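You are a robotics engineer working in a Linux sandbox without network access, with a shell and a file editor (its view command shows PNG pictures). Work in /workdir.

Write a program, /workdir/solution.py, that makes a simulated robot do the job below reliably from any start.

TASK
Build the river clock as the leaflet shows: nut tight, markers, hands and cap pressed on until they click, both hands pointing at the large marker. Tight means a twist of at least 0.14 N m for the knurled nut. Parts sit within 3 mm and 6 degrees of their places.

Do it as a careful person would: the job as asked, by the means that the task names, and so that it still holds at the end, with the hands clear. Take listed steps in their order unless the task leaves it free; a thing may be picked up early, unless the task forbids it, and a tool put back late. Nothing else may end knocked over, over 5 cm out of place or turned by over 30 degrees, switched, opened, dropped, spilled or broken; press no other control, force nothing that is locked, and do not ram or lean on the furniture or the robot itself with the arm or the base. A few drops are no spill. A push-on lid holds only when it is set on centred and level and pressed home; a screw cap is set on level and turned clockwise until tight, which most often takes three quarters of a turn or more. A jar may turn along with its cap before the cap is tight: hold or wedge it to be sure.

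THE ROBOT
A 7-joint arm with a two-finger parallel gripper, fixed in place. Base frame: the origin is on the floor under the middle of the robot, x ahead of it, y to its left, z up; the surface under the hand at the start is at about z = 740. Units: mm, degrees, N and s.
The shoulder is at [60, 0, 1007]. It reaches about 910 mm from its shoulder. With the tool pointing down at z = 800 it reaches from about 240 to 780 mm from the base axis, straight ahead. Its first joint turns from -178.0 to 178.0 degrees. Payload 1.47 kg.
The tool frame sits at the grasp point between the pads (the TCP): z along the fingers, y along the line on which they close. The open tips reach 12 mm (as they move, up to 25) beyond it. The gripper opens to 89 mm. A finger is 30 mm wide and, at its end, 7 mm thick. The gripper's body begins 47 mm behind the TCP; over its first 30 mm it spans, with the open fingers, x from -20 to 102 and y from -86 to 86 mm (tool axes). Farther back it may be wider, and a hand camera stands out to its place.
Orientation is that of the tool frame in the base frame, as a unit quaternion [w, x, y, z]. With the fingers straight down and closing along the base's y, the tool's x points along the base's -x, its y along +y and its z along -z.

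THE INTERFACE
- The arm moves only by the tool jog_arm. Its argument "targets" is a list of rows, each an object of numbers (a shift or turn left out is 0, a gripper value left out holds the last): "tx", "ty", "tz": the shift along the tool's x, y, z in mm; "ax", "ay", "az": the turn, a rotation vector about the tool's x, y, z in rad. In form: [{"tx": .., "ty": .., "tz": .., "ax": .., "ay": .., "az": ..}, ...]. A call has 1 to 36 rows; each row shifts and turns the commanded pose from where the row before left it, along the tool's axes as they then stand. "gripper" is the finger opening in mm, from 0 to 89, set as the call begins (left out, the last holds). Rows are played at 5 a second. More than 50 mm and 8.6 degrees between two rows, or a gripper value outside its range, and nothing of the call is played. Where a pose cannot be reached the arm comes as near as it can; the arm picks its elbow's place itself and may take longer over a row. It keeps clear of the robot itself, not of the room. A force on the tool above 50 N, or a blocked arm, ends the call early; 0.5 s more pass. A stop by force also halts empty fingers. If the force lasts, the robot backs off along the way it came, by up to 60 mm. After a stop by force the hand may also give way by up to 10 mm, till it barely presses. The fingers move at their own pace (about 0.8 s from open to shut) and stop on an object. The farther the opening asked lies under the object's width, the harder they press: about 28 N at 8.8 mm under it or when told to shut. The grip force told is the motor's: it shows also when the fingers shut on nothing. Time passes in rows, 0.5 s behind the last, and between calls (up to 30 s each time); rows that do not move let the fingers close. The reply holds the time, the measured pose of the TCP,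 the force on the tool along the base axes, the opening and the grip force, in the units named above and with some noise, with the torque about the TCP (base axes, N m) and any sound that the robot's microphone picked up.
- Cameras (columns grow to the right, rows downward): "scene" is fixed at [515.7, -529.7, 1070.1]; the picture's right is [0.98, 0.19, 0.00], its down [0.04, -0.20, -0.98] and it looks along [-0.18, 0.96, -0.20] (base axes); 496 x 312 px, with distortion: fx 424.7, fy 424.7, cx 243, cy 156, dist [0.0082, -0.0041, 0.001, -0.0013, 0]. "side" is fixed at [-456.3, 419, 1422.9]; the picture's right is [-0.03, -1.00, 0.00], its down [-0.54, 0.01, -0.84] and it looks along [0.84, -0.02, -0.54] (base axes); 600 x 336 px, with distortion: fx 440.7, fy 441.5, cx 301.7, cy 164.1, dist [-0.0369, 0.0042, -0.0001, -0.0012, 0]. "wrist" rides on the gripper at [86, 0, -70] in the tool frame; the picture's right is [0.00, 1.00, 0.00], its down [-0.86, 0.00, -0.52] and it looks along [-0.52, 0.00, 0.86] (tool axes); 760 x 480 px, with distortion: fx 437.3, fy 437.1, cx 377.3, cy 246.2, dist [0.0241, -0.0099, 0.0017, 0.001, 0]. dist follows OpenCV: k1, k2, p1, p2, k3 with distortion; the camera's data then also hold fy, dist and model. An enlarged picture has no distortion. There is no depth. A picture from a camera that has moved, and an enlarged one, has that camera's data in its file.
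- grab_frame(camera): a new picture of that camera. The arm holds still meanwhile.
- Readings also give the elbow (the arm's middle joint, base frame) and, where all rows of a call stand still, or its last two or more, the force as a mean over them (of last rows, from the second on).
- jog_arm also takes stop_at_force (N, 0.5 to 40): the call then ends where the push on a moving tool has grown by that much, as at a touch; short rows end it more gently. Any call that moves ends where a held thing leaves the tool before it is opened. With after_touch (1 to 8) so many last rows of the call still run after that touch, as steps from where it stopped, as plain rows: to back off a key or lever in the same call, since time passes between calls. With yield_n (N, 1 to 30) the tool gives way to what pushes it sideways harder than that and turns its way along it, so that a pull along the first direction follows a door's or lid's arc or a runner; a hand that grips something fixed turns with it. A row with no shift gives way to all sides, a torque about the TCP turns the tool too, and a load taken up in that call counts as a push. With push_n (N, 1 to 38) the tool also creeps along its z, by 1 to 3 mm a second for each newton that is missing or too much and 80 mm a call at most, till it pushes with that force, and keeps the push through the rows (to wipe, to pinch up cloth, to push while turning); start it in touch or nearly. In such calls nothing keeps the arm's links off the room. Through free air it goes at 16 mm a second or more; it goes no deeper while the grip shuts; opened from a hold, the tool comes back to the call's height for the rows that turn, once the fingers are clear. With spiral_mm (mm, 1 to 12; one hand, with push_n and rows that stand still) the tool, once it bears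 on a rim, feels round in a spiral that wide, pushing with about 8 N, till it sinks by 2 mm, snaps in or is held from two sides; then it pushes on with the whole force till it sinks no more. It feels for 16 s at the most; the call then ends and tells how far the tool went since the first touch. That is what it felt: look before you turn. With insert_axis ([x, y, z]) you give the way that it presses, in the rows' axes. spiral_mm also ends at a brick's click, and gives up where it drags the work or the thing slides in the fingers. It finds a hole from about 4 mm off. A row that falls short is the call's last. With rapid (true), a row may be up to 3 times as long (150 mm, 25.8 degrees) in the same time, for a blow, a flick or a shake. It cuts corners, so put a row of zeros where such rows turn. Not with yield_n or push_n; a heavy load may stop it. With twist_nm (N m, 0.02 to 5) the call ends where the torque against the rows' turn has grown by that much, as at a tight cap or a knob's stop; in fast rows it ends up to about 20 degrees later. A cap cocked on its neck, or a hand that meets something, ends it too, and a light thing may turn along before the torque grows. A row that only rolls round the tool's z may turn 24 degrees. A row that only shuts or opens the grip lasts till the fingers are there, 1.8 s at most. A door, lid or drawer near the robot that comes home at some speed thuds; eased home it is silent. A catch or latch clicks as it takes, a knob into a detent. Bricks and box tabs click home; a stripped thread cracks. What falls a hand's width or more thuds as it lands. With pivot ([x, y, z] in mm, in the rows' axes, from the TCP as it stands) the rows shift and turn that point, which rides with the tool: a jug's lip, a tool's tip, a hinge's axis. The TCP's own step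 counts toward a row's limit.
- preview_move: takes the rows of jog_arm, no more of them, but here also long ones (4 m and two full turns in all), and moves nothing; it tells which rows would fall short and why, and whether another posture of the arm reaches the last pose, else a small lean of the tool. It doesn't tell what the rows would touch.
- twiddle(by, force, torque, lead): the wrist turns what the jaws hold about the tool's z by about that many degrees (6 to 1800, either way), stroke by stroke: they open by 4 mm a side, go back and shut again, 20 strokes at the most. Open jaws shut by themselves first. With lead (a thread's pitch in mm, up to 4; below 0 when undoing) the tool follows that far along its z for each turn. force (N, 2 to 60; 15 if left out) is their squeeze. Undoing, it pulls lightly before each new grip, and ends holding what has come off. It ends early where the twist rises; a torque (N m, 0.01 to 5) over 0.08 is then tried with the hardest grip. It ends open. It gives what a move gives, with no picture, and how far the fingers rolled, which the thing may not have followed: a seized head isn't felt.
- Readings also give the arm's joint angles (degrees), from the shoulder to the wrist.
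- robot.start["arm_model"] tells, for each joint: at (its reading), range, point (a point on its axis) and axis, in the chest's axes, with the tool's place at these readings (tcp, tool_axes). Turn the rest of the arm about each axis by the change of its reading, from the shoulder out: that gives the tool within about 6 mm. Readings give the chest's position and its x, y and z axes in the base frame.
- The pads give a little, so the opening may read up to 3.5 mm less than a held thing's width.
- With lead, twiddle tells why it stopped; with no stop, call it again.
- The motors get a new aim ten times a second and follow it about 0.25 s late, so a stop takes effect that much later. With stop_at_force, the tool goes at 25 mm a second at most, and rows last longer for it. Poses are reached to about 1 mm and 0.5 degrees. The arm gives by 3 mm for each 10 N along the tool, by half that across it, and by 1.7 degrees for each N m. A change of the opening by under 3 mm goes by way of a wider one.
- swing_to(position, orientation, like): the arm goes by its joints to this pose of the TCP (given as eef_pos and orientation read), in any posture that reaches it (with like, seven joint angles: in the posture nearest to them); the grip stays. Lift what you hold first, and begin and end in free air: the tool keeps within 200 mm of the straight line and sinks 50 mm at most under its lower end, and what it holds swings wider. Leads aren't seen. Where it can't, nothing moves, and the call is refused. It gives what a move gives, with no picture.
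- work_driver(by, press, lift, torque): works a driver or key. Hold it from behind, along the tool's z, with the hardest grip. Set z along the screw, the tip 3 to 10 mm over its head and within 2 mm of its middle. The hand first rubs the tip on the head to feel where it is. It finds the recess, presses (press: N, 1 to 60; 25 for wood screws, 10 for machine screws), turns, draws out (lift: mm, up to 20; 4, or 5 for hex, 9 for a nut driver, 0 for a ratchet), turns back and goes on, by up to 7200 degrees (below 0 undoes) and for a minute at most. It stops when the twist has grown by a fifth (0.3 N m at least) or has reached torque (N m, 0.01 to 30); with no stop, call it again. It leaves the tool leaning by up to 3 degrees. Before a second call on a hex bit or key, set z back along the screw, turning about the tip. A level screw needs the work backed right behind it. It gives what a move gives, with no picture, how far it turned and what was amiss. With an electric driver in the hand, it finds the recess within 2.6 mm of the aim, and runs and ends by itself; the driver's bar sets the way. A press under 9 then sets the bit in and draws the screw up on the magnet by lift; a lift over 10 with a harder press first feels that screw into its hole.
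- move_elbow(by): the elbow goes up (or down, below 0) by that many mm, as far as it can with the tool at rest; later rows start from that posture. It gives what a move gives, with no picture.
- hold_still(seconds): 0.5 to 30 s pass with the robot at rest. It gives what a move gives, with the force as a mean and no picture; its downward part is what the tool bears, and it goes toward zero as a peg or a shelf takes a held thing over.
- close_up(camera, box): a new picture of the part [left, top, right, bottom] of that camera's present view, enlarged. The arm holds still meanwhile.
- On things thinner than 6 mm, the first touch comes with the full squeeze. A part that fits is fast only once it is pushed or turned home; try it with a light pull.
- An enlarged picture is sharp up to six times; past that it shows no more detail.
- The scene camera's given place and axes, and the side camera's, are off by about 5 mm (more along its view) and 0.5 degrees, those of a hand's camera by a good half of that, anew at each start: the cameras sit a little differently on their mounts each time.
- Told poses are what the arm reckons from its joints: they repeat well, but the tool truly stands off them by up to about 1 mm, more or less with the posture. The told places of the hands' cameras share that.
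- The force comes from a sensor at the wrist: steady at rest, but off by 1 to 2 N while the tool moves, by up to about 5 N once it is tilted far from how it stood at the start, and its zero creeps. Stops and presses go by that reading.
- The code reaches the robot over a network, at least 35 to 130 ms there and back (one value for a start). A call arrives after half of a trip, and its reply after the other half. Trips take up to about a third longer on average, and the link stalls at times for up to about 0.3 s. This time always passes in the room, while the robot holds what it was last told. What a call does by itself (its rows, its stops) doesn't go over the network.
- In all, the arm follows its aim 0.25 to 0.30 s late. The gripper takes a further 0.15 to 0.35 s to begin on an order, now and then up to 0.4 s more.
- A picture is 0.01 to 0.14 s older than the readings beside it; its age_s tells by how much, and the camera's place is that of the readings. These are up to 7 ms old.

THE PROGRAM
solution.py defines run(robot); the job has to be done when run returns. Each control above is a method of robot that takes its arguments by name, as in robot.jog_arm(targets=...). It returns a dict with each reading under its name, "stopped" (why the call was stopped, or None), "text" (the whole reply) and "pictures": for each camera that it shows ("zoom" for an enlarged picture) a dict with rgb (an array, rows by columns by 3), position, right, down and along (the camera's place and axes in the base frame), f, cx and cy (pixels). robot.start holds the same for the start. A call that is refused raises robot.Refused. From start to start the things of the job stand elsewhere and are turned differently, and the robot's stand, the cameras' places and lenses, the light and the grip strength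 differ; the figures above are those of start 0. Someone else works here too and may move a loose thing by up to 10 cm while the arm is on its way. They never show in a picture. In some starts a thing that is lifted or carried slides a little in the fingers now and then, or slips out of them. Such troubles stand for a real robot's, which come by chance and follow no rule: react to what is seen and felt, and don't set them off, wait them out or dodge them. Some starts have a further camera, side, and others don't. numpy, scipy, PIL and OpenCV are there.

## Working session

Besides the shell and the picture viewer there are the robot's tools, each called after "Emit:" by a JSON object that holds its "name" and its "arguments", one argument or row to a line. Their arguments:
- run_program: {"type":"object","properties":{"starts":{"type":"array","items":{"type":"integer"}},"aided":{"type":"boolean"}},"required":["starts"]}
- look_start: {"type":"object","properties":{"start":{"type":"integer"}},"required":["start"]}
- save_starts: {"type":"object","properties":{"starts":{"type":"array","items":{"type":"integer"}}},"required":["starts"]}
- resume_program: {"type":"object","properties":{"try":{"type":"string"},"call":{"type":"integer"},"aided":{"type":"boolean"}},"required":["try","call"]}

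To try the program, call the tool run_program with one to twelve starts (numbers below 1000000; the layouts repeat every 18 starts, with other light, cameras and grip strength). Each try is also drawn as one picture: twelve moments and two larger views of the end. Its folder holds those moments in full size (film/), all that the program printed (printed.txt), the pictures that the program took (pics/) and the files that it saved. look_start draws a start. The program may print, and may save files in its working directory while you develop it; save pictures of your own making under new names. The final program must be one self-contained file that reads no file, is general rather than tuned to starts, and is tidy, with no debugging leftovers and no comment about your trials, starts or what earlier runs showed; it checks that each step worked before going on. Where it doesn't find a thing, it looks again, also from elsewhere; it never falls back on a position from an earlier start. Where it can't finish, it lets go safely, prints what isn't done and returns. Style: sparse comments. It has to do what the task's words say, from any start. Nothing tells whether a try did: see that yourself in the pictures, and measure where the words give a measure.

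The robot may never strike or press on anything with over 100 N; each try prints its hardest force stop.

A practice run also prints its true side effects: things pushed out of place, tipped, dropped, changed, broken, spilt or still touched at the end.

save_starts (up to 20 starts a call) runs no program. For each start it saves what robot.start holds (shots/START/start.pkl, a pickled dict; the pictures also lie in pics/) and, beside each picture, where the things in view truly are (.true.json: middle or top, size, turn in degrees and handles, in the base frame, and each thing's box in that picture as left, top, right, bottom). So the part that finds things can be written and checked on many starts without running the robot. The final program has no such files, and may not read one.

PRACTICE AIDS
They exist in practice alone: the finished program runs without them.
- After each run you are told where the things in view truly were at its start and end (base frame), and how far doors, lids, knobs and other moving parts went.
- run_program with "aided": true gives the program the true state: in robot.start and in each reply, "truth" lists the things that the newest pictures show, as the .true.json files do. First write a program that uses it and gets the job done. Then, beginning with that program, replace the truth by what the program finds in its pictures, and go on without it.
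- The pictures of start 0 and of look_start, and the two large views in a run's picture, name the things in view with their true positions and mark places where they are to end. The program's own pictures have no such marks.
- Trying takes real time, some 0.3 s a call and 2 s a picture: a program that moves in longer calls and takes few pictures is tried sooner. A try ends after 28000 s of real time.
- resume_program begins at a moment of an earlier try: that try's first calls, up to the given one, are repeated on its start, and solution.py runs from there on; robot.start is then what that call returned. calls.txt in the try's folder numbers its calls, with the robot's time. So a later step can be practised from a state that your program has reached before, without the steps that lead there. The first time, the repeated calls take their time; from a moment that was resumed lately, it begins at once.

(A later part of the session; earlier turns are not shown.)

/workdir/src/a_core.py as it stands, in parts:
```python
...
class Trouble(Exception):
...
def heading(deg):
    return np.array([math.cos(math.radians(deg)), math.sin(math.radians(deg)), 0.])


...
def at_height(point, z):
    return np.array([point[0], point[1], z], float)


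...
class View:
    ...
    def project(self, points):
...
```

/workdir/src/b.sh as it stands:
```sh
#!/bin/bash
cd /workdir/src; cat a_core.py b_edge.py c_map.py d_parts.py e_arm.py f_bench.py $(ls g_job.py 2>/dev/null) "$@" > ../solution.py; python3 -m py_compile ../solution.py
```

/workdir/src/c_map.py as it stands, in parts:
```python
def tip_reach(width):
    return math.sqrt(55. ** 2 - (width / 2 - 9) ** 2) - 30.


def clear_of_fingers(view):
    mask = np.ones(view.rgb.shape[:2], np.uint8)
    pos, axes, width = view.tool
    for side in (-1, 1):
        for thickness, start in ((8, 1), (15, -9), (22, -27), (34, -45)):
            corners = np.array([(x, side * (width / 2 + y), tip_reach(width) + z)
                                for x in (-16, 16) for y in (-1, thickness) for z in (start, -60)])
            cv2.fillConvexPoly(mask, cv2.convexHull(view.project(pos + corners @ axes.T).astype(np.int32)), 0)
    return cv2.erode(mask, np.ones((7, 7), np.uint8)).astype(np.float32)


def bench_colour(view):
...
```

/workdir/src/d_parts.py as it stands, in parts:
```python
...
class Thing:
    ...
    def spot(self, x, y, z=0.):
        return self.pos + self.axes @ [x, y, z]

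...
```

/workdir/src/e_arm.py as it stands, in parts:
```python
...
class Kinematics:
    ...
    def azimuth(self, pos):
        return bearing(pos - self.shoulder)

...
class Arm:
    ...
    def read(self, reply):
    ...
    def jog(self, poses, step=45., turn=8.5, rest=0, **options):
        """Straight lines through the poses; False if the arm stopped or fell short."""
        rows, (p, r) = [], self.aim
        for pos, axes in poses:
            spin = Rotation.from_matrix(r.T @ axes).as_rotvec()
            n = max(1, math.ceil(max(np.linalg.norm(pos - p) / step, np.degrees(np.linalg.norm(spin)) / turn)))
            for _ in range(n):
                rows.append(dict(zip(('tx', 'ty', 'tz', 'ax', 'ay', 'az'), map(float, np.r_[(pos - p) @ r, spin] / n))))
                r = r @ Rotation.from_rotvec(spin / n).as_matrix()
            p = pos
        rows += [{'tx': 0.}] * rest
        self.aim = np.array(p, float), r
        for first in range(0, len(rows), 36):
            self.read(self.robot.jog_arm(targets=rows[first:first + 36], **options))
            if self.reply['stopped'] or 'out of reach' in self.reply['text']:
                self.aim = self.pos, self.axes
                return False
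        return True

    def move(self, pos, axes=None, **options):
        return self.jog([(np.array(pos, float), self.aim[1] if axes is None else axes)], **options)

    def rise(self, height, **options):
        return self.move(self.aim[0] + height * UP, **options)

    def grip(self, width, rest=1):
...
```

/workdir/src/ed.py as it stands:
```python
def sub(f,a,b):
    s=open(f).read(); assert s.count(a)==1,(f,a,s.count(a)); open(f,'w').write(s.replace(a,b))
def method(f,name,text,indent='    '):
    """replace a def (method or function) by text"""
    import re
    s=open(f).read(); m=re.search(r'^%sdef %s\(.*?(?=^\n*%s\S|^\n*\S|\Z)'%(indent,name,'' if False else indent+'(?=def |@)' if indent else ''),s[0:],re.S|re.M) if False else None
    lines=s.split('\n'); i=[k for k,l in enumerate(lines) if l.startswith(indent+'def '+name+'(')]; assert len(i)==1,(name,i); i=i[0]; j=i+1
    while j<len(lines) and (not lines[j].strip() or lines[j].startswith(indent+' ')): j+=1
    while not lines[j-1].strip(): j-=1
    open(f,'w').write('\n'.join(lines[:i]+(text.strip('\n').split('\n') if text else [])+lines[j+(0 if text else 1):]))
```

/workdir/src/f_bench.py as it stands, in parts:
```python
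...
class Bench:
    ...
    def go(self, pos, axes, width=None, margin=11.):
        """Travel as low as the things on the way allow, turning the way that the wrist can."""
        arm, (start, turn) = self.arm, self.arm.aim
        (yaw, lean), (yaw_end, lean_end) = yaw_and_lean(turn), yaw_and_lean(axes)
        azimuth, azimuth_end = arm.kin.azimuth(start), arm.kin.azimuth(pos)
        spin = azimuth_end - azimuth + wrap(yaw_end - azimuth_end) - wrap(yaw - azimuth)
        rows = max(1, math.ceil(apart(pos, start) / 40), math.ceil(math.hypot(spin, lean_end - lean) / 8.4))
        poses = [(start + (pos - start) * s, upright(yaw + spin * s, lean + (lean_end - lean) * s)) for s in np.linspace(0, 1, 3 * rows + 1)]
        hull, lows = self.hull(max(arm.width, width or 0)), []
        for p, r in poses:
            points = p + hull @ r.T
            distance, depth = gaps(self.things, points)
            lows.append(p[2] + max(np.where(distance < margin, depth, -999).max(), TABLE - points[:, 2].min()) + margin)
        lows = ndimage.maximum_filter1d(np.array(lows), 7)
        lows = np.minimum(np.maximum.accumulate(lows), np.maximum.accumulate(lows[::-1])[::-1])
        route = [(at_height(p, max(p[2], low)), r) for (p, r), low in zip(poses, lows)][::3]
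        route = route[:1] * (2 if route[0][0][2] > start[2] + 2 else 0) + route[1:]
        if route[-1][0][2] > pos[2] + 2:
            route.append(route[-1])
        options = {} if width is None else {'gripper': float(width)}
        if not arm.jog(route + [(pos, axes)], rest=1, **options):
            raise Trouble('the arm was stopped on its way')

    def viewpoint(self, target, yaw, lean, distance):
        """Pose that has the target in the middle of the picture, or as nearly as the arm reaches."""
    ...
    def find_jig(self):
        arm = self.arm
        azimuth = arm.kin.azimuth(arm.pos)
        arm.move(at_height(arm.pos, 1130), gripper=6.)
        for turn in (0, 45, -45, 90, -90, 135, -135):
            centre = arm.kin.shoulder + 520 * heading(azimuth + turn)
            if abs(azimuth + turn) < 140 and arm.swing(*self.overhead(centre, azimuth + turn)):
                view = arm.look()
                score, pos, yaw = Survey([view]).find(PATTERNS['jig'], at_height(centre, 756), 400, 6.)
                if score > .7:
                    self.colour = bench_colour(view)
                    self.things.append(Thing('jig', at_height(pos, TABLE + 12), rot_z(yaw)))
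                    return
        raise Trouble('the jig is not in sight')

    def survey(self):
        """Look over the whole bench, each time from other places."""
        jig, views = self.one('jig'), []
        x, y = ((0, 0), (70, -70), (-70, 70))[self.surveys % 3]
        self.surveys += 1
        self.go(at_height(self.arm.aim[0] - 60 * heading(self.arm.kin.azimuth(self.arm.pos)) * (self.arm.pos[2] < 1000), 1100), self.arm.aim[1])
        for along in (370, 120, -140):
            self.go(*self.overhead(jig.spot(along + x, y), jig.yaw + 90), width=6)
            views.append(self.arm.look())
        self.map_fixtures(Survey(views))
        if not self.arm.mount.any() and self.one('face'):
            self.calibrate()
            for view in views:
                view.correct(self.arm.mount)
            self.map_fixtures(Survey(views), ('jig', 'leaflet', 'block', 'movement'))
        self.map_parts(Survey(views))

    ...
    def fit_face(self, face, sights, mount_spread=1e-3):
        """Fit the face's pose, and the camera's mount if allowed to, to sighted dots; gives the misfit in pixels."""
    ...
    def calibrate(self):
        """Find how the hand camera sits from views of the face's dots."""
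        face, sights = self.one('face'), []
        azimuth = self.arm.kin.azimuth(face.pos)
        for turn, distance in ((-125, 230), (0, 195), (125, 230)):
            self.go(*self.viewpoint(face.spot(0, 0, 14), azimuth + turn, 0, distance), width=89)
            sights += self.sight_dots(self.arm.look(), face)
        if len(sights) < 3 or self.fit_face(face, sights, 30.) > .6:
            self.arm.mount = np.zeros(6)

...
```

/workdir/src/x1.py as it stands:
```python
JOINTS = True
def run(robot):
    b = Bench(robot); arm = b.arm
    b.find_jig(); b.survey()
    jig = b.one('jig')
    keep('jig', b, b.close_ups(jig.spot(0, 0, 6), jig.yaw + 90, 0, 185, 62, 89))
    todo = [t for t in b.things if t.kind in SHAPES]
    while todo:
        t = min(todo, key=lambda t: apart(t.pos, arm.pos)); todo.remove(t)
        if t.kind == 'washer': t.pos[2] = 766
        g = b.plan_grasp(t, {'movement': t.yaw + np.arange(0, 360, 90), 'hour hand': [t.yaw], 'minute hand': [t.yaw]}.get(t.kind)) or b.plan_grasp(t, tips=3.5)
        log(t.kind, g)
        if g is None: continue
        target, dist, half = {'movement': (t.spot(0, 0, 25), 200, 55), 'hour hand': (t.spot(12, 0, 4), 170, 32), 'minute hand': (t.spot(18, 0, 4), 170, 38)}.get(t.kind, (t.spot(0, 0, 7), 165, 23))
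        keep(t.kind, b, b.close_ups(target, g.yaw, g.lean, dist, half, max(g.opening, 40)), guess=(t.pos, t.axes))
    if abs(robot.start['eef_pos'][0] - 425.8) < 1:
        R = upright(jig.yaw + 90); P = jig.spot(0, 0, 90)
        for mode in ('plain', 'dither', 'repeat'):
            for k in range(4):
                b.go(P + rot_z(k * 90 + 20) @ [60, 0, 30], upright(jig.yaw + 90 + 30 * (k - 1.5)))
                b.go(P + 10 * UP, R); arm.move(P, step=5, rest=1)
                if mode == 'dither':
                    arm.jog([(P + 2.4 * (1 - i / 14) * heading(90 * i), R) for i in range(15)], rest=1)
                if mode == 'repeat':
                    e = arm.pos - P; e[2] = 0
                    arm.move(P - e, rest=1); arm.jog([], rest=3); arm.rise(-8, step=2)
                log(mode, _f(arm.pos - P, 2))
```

View /workdir/m1.png

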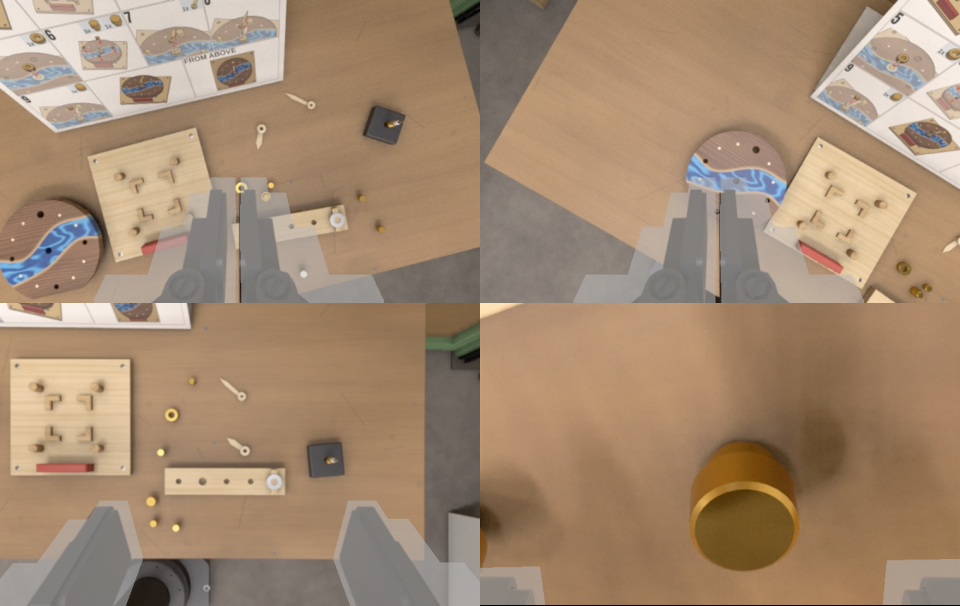

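```bash
cd /workdir/src; python3 - <<'EOF'
from ed import *
method('c_map.py','clear_of_fingers','''
def clear_of_fingers(view):
    mask = np.ones(view.rgb.shape[:2], np.uint8)
    pos, axes, width = view.tool
    for side in (-1, 1):
        for thickness, start in ((8, 1), (15, -10), (22, -36)):
            corners = np.array([(x, side * (width / 2 + y), tip_reach(width) + z)
                                for x in (-15.5, 15.5) for y in (-1, thickness) for z in (start, -60)])
            cv2.fillConvexPoly(mask, cv2.convexHull(view.project(pos + corners @ axes.T).astype(np.int32)), 0)
    return cv2.erode(mask, np.ones((7, 7), np.uint8)).astype(np.float32)
''','')
sub('f_bench.py',"arm.move(at_height(arm.pos, 1130), gripper=6.)","arm.move(at_height(arm.pos, 1130), gripper=89.)")
sub('f_bench.py',"""        for turn in (0, 45, -45, 90, -90, 135, -135):
            centre = arm.kin.shoulder + 520 * heading(azimuth + turn)""","""        for turn in (15, 45, 75, -15, -45, 105, -75, 135, -105):
            centre = arm.kin.shoulder + 500 * heading(azimuth + turn)""")
sub('f_bench.py',"jig.yaw + 90), width=6)","jig.yaw + 90), width=89)")
sub('f_bench.py',"""        self.go(at_height(self.arm.aim[0] - 60 * heading(self.arm.kin.azimuth(self.arm.pos)) * (self.arm.pos[2] < 1000), 1100), self.arm.aim[1])
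""","")
sub('f_bench.py',"""        for turn, distance in ((-125, 230), (0, 195), (125, 230)):
            self.go(*self.viewpoint(face.spot(0, 0, 14), azimuth + turn, 0, distance), width=89)
""","""        for turn, aside in ((125, 0), (0, -75), (0, 75), (-125, 0)):
            self.go(*self.viewpoint(face.spot(0, 0, 14) + aside * heading(azimuth - 90) - abs(aside) / 3 * heading(azimuth),
                                    azimuth + turn, 0, 230), width=89)
""")
sub('f_bench.py',"if len(sights) < 3 or self.fit_face(face, sights, 30.) > .6:","if len(sights) < 3 or self.fit_face(face, sights, 8.) > .6:")
sub('e_arm.py',"""                return False
        return True

    def move""","""                return False
        return True

    def true_up(self):
        \"\"\"In free air: let the reckoned aim follow the readings, as the robot's own aim drifts from it.\"\"\"
        pos, axes = self.aim
        self.aim = pos + .7 * (self.pos - pos), Rotation.from_rotvec(.4 * Rotation.from_matrix(self.axes @ axes.T).as_rotvec()).as_matrix() @ axes

    def move""")
sub('f_bench.py',"""            raise Trouble('the arm was stopped on its way')
""","""            raise Trouble('the arm was stopped on its way')
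        arm.true_up()
""")
s=open('x1.py').read(); s=s[:s.index("    if abs(robot.start")].replace('JOINTS = True\n',''); open('x1.py','w').write(s)
EOF
./b.sh z_dbg.py x1.py
```

```text
(no output)
```

Emit:
{"name": "run_program", "arguments": {
  "starts": [9,15,14,16,22],
  "aided": true
}}

```text
start 9: the program ran to its end; ended at 106 s after 62 calls; force stops 0; side effects: none; picture: runs/023_start9/film.png
truly, at the start (base frame, mm): clock movement middle [690.0, 62.0, 774.0], turned -78.0 degrees; clock face middle [221.0, 460.0, 771.0], turned -47.0 degrees; washer middle [502.0, 57.0, 767.0], turned -140.0 degrees; large hour marker middle [475.0, 180.0, 748.0], turned -128.0 degrees; small hour marker middle [390.0, 56.0, 748.0], turned 145.0 degrees; small hour marker middle [557.0, 32.0, 748.0], turned -66.0 degrees; small hour marker middle [527.0, -24.0, 748.0], turned -13.0 degrees; knurled nut middle [466.0, 225.0, 744.0], turned -175.0 degrees; hour hand middle [562.0, 242.0, 744.0], turned 110.0 degrees; minute hand middle [656.0, 213.0, 744.0], turned 4.0 degrees; center cap middle [497.0, 182.0, 745.0], turned -138.0 degrees; drilled block middle [450.0, 118.0, 753.0], turned -50.0 degrees; leaflet middle [599.0, 477.0, 873.0], turned -47.0 degrees; drying rest middle [217.0, 456.0, 752.0], turned -59.0 degrees
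truly, at the end (base frame, mm): clock movement middle [690.0, 62.0, 774.0], turned -78.0 degrees; clock face middle [221.0, 460.0, 771.0], turned -47.0 degrees; washer middle [502.0, 57.0, 767.0], turned -140.0 degrees; large hour marker middle [475.0, 180.0, 748.0], turned -128.0 degrees; small hour marker middle [390.0, 56.0, 748.0], turned 145.0 degrees; small hour marker middle [557.0, 32.0, 748.0], turned -66.0 degrees; small hour marker middle [527.0, -24.0, 748.0], turned -13.0 degrees; knurled nut middle [466.0, 225.0, 744.0], turned -175.0 degrees; hour hand middle [562.0, 242.0, 744.0], turned 110.0 degrees; minute hand middle [656.0, 213.0, 744.0], turned 4.0 degrees; center cap middle [497.0, 182.0, 745.0], turned -138.0 degrees; drilled block middle [450.0, 118.0, 753.0], turned -50.0 degrees; drying rest middle [217.0, 456.0, 752.0], turned -59.0 degrees

start 15: the program ran to its end; ended at 110 s after 64 calls; force stops 0; side effects: none; picture: runs/023_start15/film.png
truly, at the start (base frame, mm): clock movement middle [645.0, -50.0, 774.0], turned -121.0 degrees; clock face middle [256.0, 428.0, 771.0], turned -43.0 degrees; washer middle [581.0, -1.0, 767.0], turned -135.0 degrees; large hour marker middle [380.0, 111.0, 748.0], turned -169.0 degrees; small hour marker middle [313.0, 182.0, 748.0], turned -17.0 degrees; small hour marker middle [474.0, 40.0, 746.0], turned -46.0 degrees; small hour marker middle [579.0, 241.0, 748.0], turned -27.0 degrees; knurled nut middle [520.0, 188.0, 744.0], turned 159.0 degrees; hour hand middle [653.0, 294.0, 744.0], turned -21.0 degrees; minute hand middle [677.0, 64.0, 744.0], turned -58.0 degrees; center cap middle [554.0, 273.0, 745.0], turned -173.0 degrees; drilled block middle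 [523.0, 57.0, 753.0], turned -45.0 degrees
truly, at the end (base frame, mm): clock movement middle [645.0, -50.0, 774.0], turned -121.0 degrees; clock face middle [256.0, 428.0, 771.0], turned -43.0 degrees; washer middle [581.0, -1.0, 767.0], turned -135.0 degrees; large hour marker middle [380.0, 111.0, 748.0], turned -169.0 degrees; small hour marker middle [313.0, 182.0, 748.0], turned -17.0 degrees; small hour marker middle [474.0, 40.0, 746.0], turned -46.0 degrees; small hour marker middle [579.0, 241.0, 748.0], turned -27.0 degrees; knurled nut middle [520.0, 188.0, 744.0], turned 159.0 degrees; hour hand middle [653.0, 294.0, 744.0], turned -21.0 degrees; minute hand middle [677.0, 64.0, 744.0], turned -58.0 degrees; center cap middle [554.0, 273.0, 745.0], turned -173.0 degrees; drilled block middle [523.0, 57.0, 753.0], turned -45.0 degrees; leaflet middle [495.0, 547.0, 873.0], turned -46.0 degrees; drying rest middle [252.0, 424.0, 752.0], turned -55.0 degrees

start 14: the program ran to its end; ended at 107 s after 62 calls; force stops 0; side effects: none; picture: runs/023_start14/film.png
truly, at the start (base frame, mm): clock movement middle [499.0, 338.0, 774.0], turned 114.0 degrees; clock face middle [178.0, 566.0, 771.0], turned -15.0 degrees; washer middle [392.0, 68.0, 767.0], turned -133.0 degrees; large hour marker middle [401.0, 334.0, 748.0], turned -143.0 degrees; small hour marker middle [374.0, 300.0, 748.0], turned -76.0 degrees; small hour marker middle [335.0, 121.0, 758.0], turned -133.0 degrees; small hour marker middle [392.0, 216.0, 748.0], turned 99.0 degrees; knurled nut middle [339.0, 256.0, 744.0], turned -32.0 degrees; hour hand middle [637.0, 366.0, 744.0], turned 29.0 degrees; minute hand middle [592.0, 309.0, 744.0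], turned -70.0 degrees; center cap middle [488.0, 261.0, 745.0], turned -142.0 degrees; drilled block middle [333.0, 123.0, 753.0], turned -43.0 degrees; leaflet middle [491.0, 600.0, 873.0], turned -46.0 degrees
truly, at the end (base frame, mm): clock movement middle [499.0, 338.0, 774.0], turned 114.0 degrees; clock face middle [178.0, 566.0, 771.0], turned -15.0 degrees; washer middle [392.0, 68.0, 767.0], turned -133.0 degrees; large hour marker middle [401.0, 334.0, 748.0], turned -143.0 degrees; small hour marker middle [374.0, 300.0, 748.0], turned -76.0 degrees; small hour marker middle [335.0, 121.0, 758.0], turned -133.0 degrees; small hour marker middle [392.0, 216.0, 748.0], turned 99.0 degrees; knurled nut middle [339.0, 256.0, 744.0], turned -32.0 degrees; hour hand middle [637.0, 366.0, 744.0], turned 29.0 degrees; minute hand middle [592.0, 309.0, 744.0], turned -70.0 degrees; drilled block middle [333.0, 123.0, 753.0], turned -43.0 degrees

start 16: the program ran to its end; ended at 109 s after 62 calls; force stops 0; side effects: none; picture: runs/023_start16/film.png
truly, at the start (base frame, mm): clock movement middle [645.0, 103.0, 774.0], turned 37.0 degrees; clock face middle [313.0, 674.0, 771.0], turned -25.0 degrees; washer middle [616.0, 176.0, 767.0], turned -135.0 degrees; large hour marker middle [532.0, 260.0, 758.0], turned -135.0 degrees; small hour marker middle [426.0, 287.0, 748.0], turned -16.0 degrees; small hour marker middle [701.0, 231.0, 748.0], turned -62.0 degrees; small hour marker middle [466.0, 254.0, 748.0], turned 88.0 degrees; knurled nut middle [639.0, 398.0, 744.0], turned 148.0 degrees; hour hand middle [650.0, 326.0, 744.0], turned -84.0 degrees; minute hand middle [753.0, 403.0, 744.0], turned -16.0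 degrees; center cap middle [532.0, 343.0, 745.0], turned -136.0 degrees; drying rest middle [310.0, 669.0, 752.0], turned -37.0 degrees
truly, at the end (base frame, mm): clock movement middle [645.0, 103.0, 774.0], turned 37.0 degrees; clock face middle [313.0, 674.0, 771.0], turned -25.0 degrees; washer middle [616.0, 176.0, 767.0], turned -135.0 degrees; large hour marker middle [532.0, 260.0, 758.0], turned -135.0 degrees; small hour marker middle [426.0, 287.0, 748.0], turned -16.0 degrees; small hour marker middle [701.0, 231.0, 748.0], turned -62.0 degrees; small hour marker middle [466.0, 254.0, 748.0], turned 88.0 degrees; knurled nut middle [639.0, 398.0, 744.0], turned 148.0 degrees; hour hand middle [650.0, 326.0, 744.0], turned -84.0 degrees; minute hand middle [753.0, 403.0, 744.0], turned -16.0 degrees; center cap middle [532.0, 343.0, 745.0], turned -136.0 degrees; drilled block middle [559.0, 233.0, 753.0], turned -45.0 degrees

start 22: the program ran to its end; ended at 107 s after 62 calls; force stops 0; side effects: none; picture: runs/023_start22/film.png
truly, at the start (base frame, mm): clock movement middle [742.0, 317.0, 774.0], turned -50.0 degrees; clock face middle [444.0, 517.0, 771.0], turned -29.0 degrees; washer middle [722.0, 70.0, 767.0], turned -135.0 degrees; large hour marker middle [638.0, 154.0, 758.0], turned -135.0 degrees; small hour marker middle [522.0, 150.0, 748.0], turned 9.0 degrees; small hour marker middle [664.0, 1.0, 748.0], turned 164.0 degrees; small hour marker middle [585.0, 62.0, 748.0], turned 106.0 degrees; knurled nut middle [491.0, 228.0, 744.0], turned -123.0 degrees; hour hand middle [758.0, 145.0, 744.0], turned -97.0 degrees; minute hand middle [826.0, 233.0, 744.0], turned -53.0 degrees; center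 cap middle [673.0, 266.0, 745.0], turned -148.0 degrees; drying rest middle [442.0, 512.0, 752.0], turned -41.0 degrees
truly, at the end (base frame, mm): clock movement middle [742.0, 317.0, 774.0], turned -50.0 degrees; clock face middle [444.0, 517.0, 771.0], turned -29.0 degrees; washer middle [722.0, 70.0, 767.0], turned -135.0 degrees; large hour marker middle [638.0, 154.0, 758.0], turned -135.0 degrees; small hour marker middle [522.0, 150.0, 748.0], turned 9.0 degrees; small hour marker middle [664.0, 1.0, 748.0], turned 164.0 degrees; small hour marker middle [585.0, 62.0, 748.0], turned 106.0 degrees; knurled nut middle [491.0, 228.0, 744.0], turned -123.0 degrees; hour hand middle [758.0, 145.0, 744.0], turned -97.0 degrees; minute hand middle [826.0, 233.0, 744.0], turned -53.0 degrees; center cap middle [673.0, 266.0, 745.0], turned -148.0 degrees; drilled block middle [665.0, 127.0, 753.0], turned -45.0 degrees; drying rest middle [442.0, 512.0, 752.0], turned -41.0 degrees; leaflet middle [749.0, 555.0, 873.0], turned -47.0 degrees
```

```bash
cd /workdir; for d in runs/023*; do echo $d; grep -v '^ #' $d/log.txt | grep -v Grasp | cut -c1-150 | tr -s ' ' | tr '\n' '|'; echo; done; grep '^ #' runs/023_start16/log.txt | cut -c1-70 | head -20
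```

```text
runs/023_start14
fixtures 3.2s|face 175.78,561.09,763.97 -14.89 [8, 8, 8, 8] misfit 0.20 mount 1.275,3.049,-1.860,-0.072,0.033,-0.016|fixtures 2.9s|parts 7.1s| face 175.8,561.1,764.0 yaw -14.9 | jig 307.7,419.0,752.0 yaw -45.4 | leaflet 419.8,536.1,740.0 yaw -46.4 | block 583.8,308.1,740.0 yaw 49.3 | movement 496.9,337.6,740.0 yaw 22.5 | washer 384.8,65.1,740.0 yaw 0.0 | nut 338.8,257.1,740.0 yaw 0.0 | hour hand 386.4,44.1,740.0 yaw 43.0 | minute hand 409.1,68.8,740.0 yaw -129.9 | stud 390.8,217.1,740.0 yaw 0.0 | stud 374.8,299.1,740.0 yaw 0.0 | stud 486.8,261.1,740.0 yaw 0.0 | stud 400.8,335.1,740.0 yaw 0.0 | stud 332.8,117.1,740.0 yaw 0.0 | stud 340.8,769.1,740.0 yaw 0.0 |stud None|
runs/023_start15
fixtures 3.8s|face 251.71,424.05,764.04 -42.57 [8, 8, 8, 8] misfit 0.18 mount 0.754,-2.662,1.845,-0.018,0.048,-0.081|fixtures 2.7s|parts 6.9s| face 251.7,424.1,764.0 yaw -42.6 | jig 412.5,312.3,752.0 yaw -45.4 | leaflet 424.6,481.4,740.0 yaw -45.9 | block 520.6,57.4,740.0 yaw 135.6 | movement 643.5,-49.1,740.0 yaw 58.9 | washer 579.6,0.4,757.0 yaw 0.0 | nut 519.6,188.4,740.0 yaw 0.0 | minute hand 658.0,52.1,740.0 yaw 34.4 | hour hand 647.3,280.8,740.0 yaw 70.2 | stud 579.6,240.4,740.0 yaw 0.0 | stud 471.6,40.4,740.0 yaw 0.0 | stud 553.6,272.4,740.0 yaw 0.0 | stud 311.6,182.4,740.0 yaw 0.0 | stud 381.6,112.4,740.0 yaw 0.0 | stud 339.6,758.4,740.0 yaw 0.0 | stud 331.6,738.4,740.0 yaw 0.0 | stud 325.6,724.4,740.0 yaw 0.0 |stud None|stud None|stud None|
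runs/023_start16
fixtures 2.8s|face 310.14,666.99,764.01 -25.13 [8, 5, 6, 8] misfit 117.47 mount 4.859,259.274,190.105,81.321,-1.584,-1.009|fixtures 3.1s|parts 6.9s| face 310.1,667.0,764.0 yaw -25.1 | jig 447.9,492.2,752.0 yaw -44.6 | leaflet 574.8,594.0,740.0 yaw -45.4 | block 560.8,234.0,740.0 yaw 135.6 | movement 646.3,106.5,740.0 yaw 36.4 | washer 615.8,179.0,757.0 yaw 0.0 | nut 637.8,399.0,740.0 yaw 0.0 | minute hand 744.8,382.7,740.0 yaw 74.7 | hour hand 634.1,326.0,740.0 yaw 7.4 | stud 699.8,233.0,740.0 yaw 0.0 | stud 465.8,255.0,740.0 yaw 0.0 | stud 533.8,263.0,757.0 yaw 0.0 | stud 427.8,291.0,740.0 yaw 0.0 | stud 531.8,345.0,740.0 yaw 0.0 |
runs/023_start22
fixtures 3.2s|face 442.27,512.71,763.99 -29.06 [8, 8, 8, 8] misfit 0.25 mount 0.516,1.094,-1.857,0.064,-0.069,0.053|fixtures 3.1s|parts 7.1s| face 442.3,512.7,764.0 yaw -29.1 | jig 557.3,382.4,752.0 yaw -46.3 | leaflet 678.6,492.8,740.0 yaw -47.4 | block 666.6,126.8,740.0 yaw 134.5 | movement 740.8,317.0,740.0 yaw 41.6 | washer 721.6,69.8,757.0 yaw 0.0 | nut 493.6,229.8,740.0 yaw 0.0 | hour hand 744.0,146.1,740.0 yaw -4.7 | minute hand 810.0,220.1,740.0 yaw 37.7 | stud 521.6,147.8,740.0 yaw 0.0 | stud 637.6,153.8,757.0 yaw 0.0 | stud 663.6,-2.2,740.0 yaw 0.0 | stud 585.6,61.8,740.0 yaw 0.0 | stud 673.6,265.8,740.0 yaw 0.0 | stud 915.6,395.8,740.0 yaw 0.0 | stud 925.6,407.8,740.0 yaw 0.0 |stud None|stud None|
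runs/023_start9
fixtures 3.3s|face 217.29,456.83,763.98 -47.52 [8, 8, 8, 8] misfit 0.23 mount 2.607,-1.589,-5.107,0.062,-0.020,0.083|fixtures 2.9s|parts 7.4s| face 217.3,456.8,764.0 yaw -47.5 | jig 376.8,350.2,752.0 yaw -45.4 | leaflet 528.9,413.3,740.0 yaw -46.9 | block 448.9,119.3,740.0 yaw 131.2 | movement 687.8,62.2,740.0 yaw 12.1 | washer 501.9,58.3,757.0 yaw 0.0 | nut 465.9,226.3,740.0 yaw 0.0 | minute hand 658.3,192.7,740.0 yaw 95.9 | hour hand 576.3,248.0,740.0 yaw -160.0 | stud 523.9,-25.7,740.0 yaw 0.0 | stud 557.9,32.3,740.0 yaw 0.0 | stud 389.9,56.3,740.0 yaw 0.0 | stud 473.9,180.3,740.0 yaw 0.0 | stud 497.9,182.3,740.0 yaw 0.0 |
 #0 0 __init__<<lambda> 213.2,462.8,1011.7 y-180.0,0.0 d  F 0.0,0.0,0.
 #2 1 find_jig 213.6,462.7,1129.3 y-180.0,0.0 d 0.4,-0.1,-0.7 F 0.0,0.
 #3 4 swing<find_jig 87.2,461.2,1136.3 y86.5,31.0 d -126.0,-1.6,6.3 F 
 #5 10 go<survey 682.3,214.1,1137.2 y46.3,30.9 d 0.9,1.4,1.1 F -0.5,-0
 #7 13 go<survey 500.1,386.0,1136.3 y46.3,30.9 d -0.7,0.5,0.2 F -1.2,-
 #9 15 go<survey 311.7,564.6,1136.1 y46.3,30.9 d -1.2,-0.6,0.0 F -1.2,
 #11 23 go<calibrate 276.5,647.4,905.5 y-165.5,-0.2 d 0.7,0.3,-0.3 F -
 #13 28 go<calibrate 229.2,656.5,905.1 y69.2,-0.2 d 0.0,0.1,-0.7 F -0.
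 #15 30 go<calibrate 361.1,610.0,905.8 y69.5,0.2 d 0.2,0.2,0.0 F 0.1,-
 #17 35 go<calibrate 322.6,628.2,906.0 y-55.5,0.1 d -0.3,0.7,0.2 F -0.
 #19 48 go<close_ups 455.3,487.7,846.5 y-24.5,-0.1 d -0.6,-0.5,-0.7 F 
 #21 52 go<close_ups 454.7,498.0,847.6 y45.3,-0.1 d 0.3,-0.3,0.4 F -0.
 #23 54 go<close_ups 531.9,344.3,818.6 y106.0,0.3 d -0.6,0.6,-0.5 F -0
 #25 58 go<close_ups 531.2,344.2,818.5 y36.2,0.2 d 0.4,0.2,-0.6 F -0.1
 #27 60 go<close_ups 534.9,261.0,835.8 y99.2,0.2 d 0.6,-0.7,-0.3 F -0.
 #29 64 go<close_ups 532.9,261.7,836.0 y28.8,0.1 d 0.2,-0.4,-0.1 F -0.
 #31 66 go<close_ups 464.2,255.7,819.3 y-37.8,-0.1 d -0.3,0.0,0.2 F -0
 #33 70 go<close_ups 464.2,253.9,819.9 y32.2,-0.2 d -0.5,-0.1,0.8 F -0
 #35 72 go<close_ups 426.7,291.3,818.1 y-31.6,-0.1 d 0.3,-0.2,-1.0 F 0
 #37 76 go<close_ups 427.1,290.1,819.5 y38.3,-0.0 d 0.3,0.2,0.4 F -0.1
```

```bash
cd /workdir; ls; ls src dev; wc -l src/*.py
```

```text
__pycache__
all_scene0.png
all_scene1.png
all_side0.png
all_side1.png
all_wrist0.png
all_wrist1.png
dev
m1.png
m2.png
m3.png
mont.py
pics
runs
shots
solution.py
src
start0
dev:
b.sh
data.py
e1.py
e10.py
e11.py
e2.py
e3.py
e4.py
e5.py
e6.py
e7.py
e8.py
e9.py
jigs.pkl
l.sh
lab.py
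lib0.py
p_arm.py
p_cal0.py
p_dbg.py
p_edge.py
p_map.py
quiet.py
show.py
t1.py
t10.py
t11.py
t2.py
t3.py
t4.py
t5.py
t6.py
t7.py
t8.py
t9.py
t_cal.py
t_ik.py
v_core.py
viz.py
x_common.py
x_face.py

src:
a_core.py
b.sh
b_edge.py
c_map.py
d_parts.py
e_arm.py
ed.py
f_bench.py
l.sh
lab.py
o1.txt
o2.txt
show.py
t1.py
t2.py
t3.py
t4.py
t5.py
x1.py
z_dbg.py
   93 src/a_core.py
   96 src/b_edge.py
  157 src/c_map.py
  151 src/d_parts.py
  149 src/e_arm.py
   10 src/ed.py
  249 src/f_bench.py
   39 src/lab.py
   11 src/show.py
   12 src/t1.py
   15 src/t2.py
    8 src/t3.py
   15 src/t4.py
    6 src/t5.py
   14 src/x1.py
   53 src/z_dbg.py
 1078 total
```

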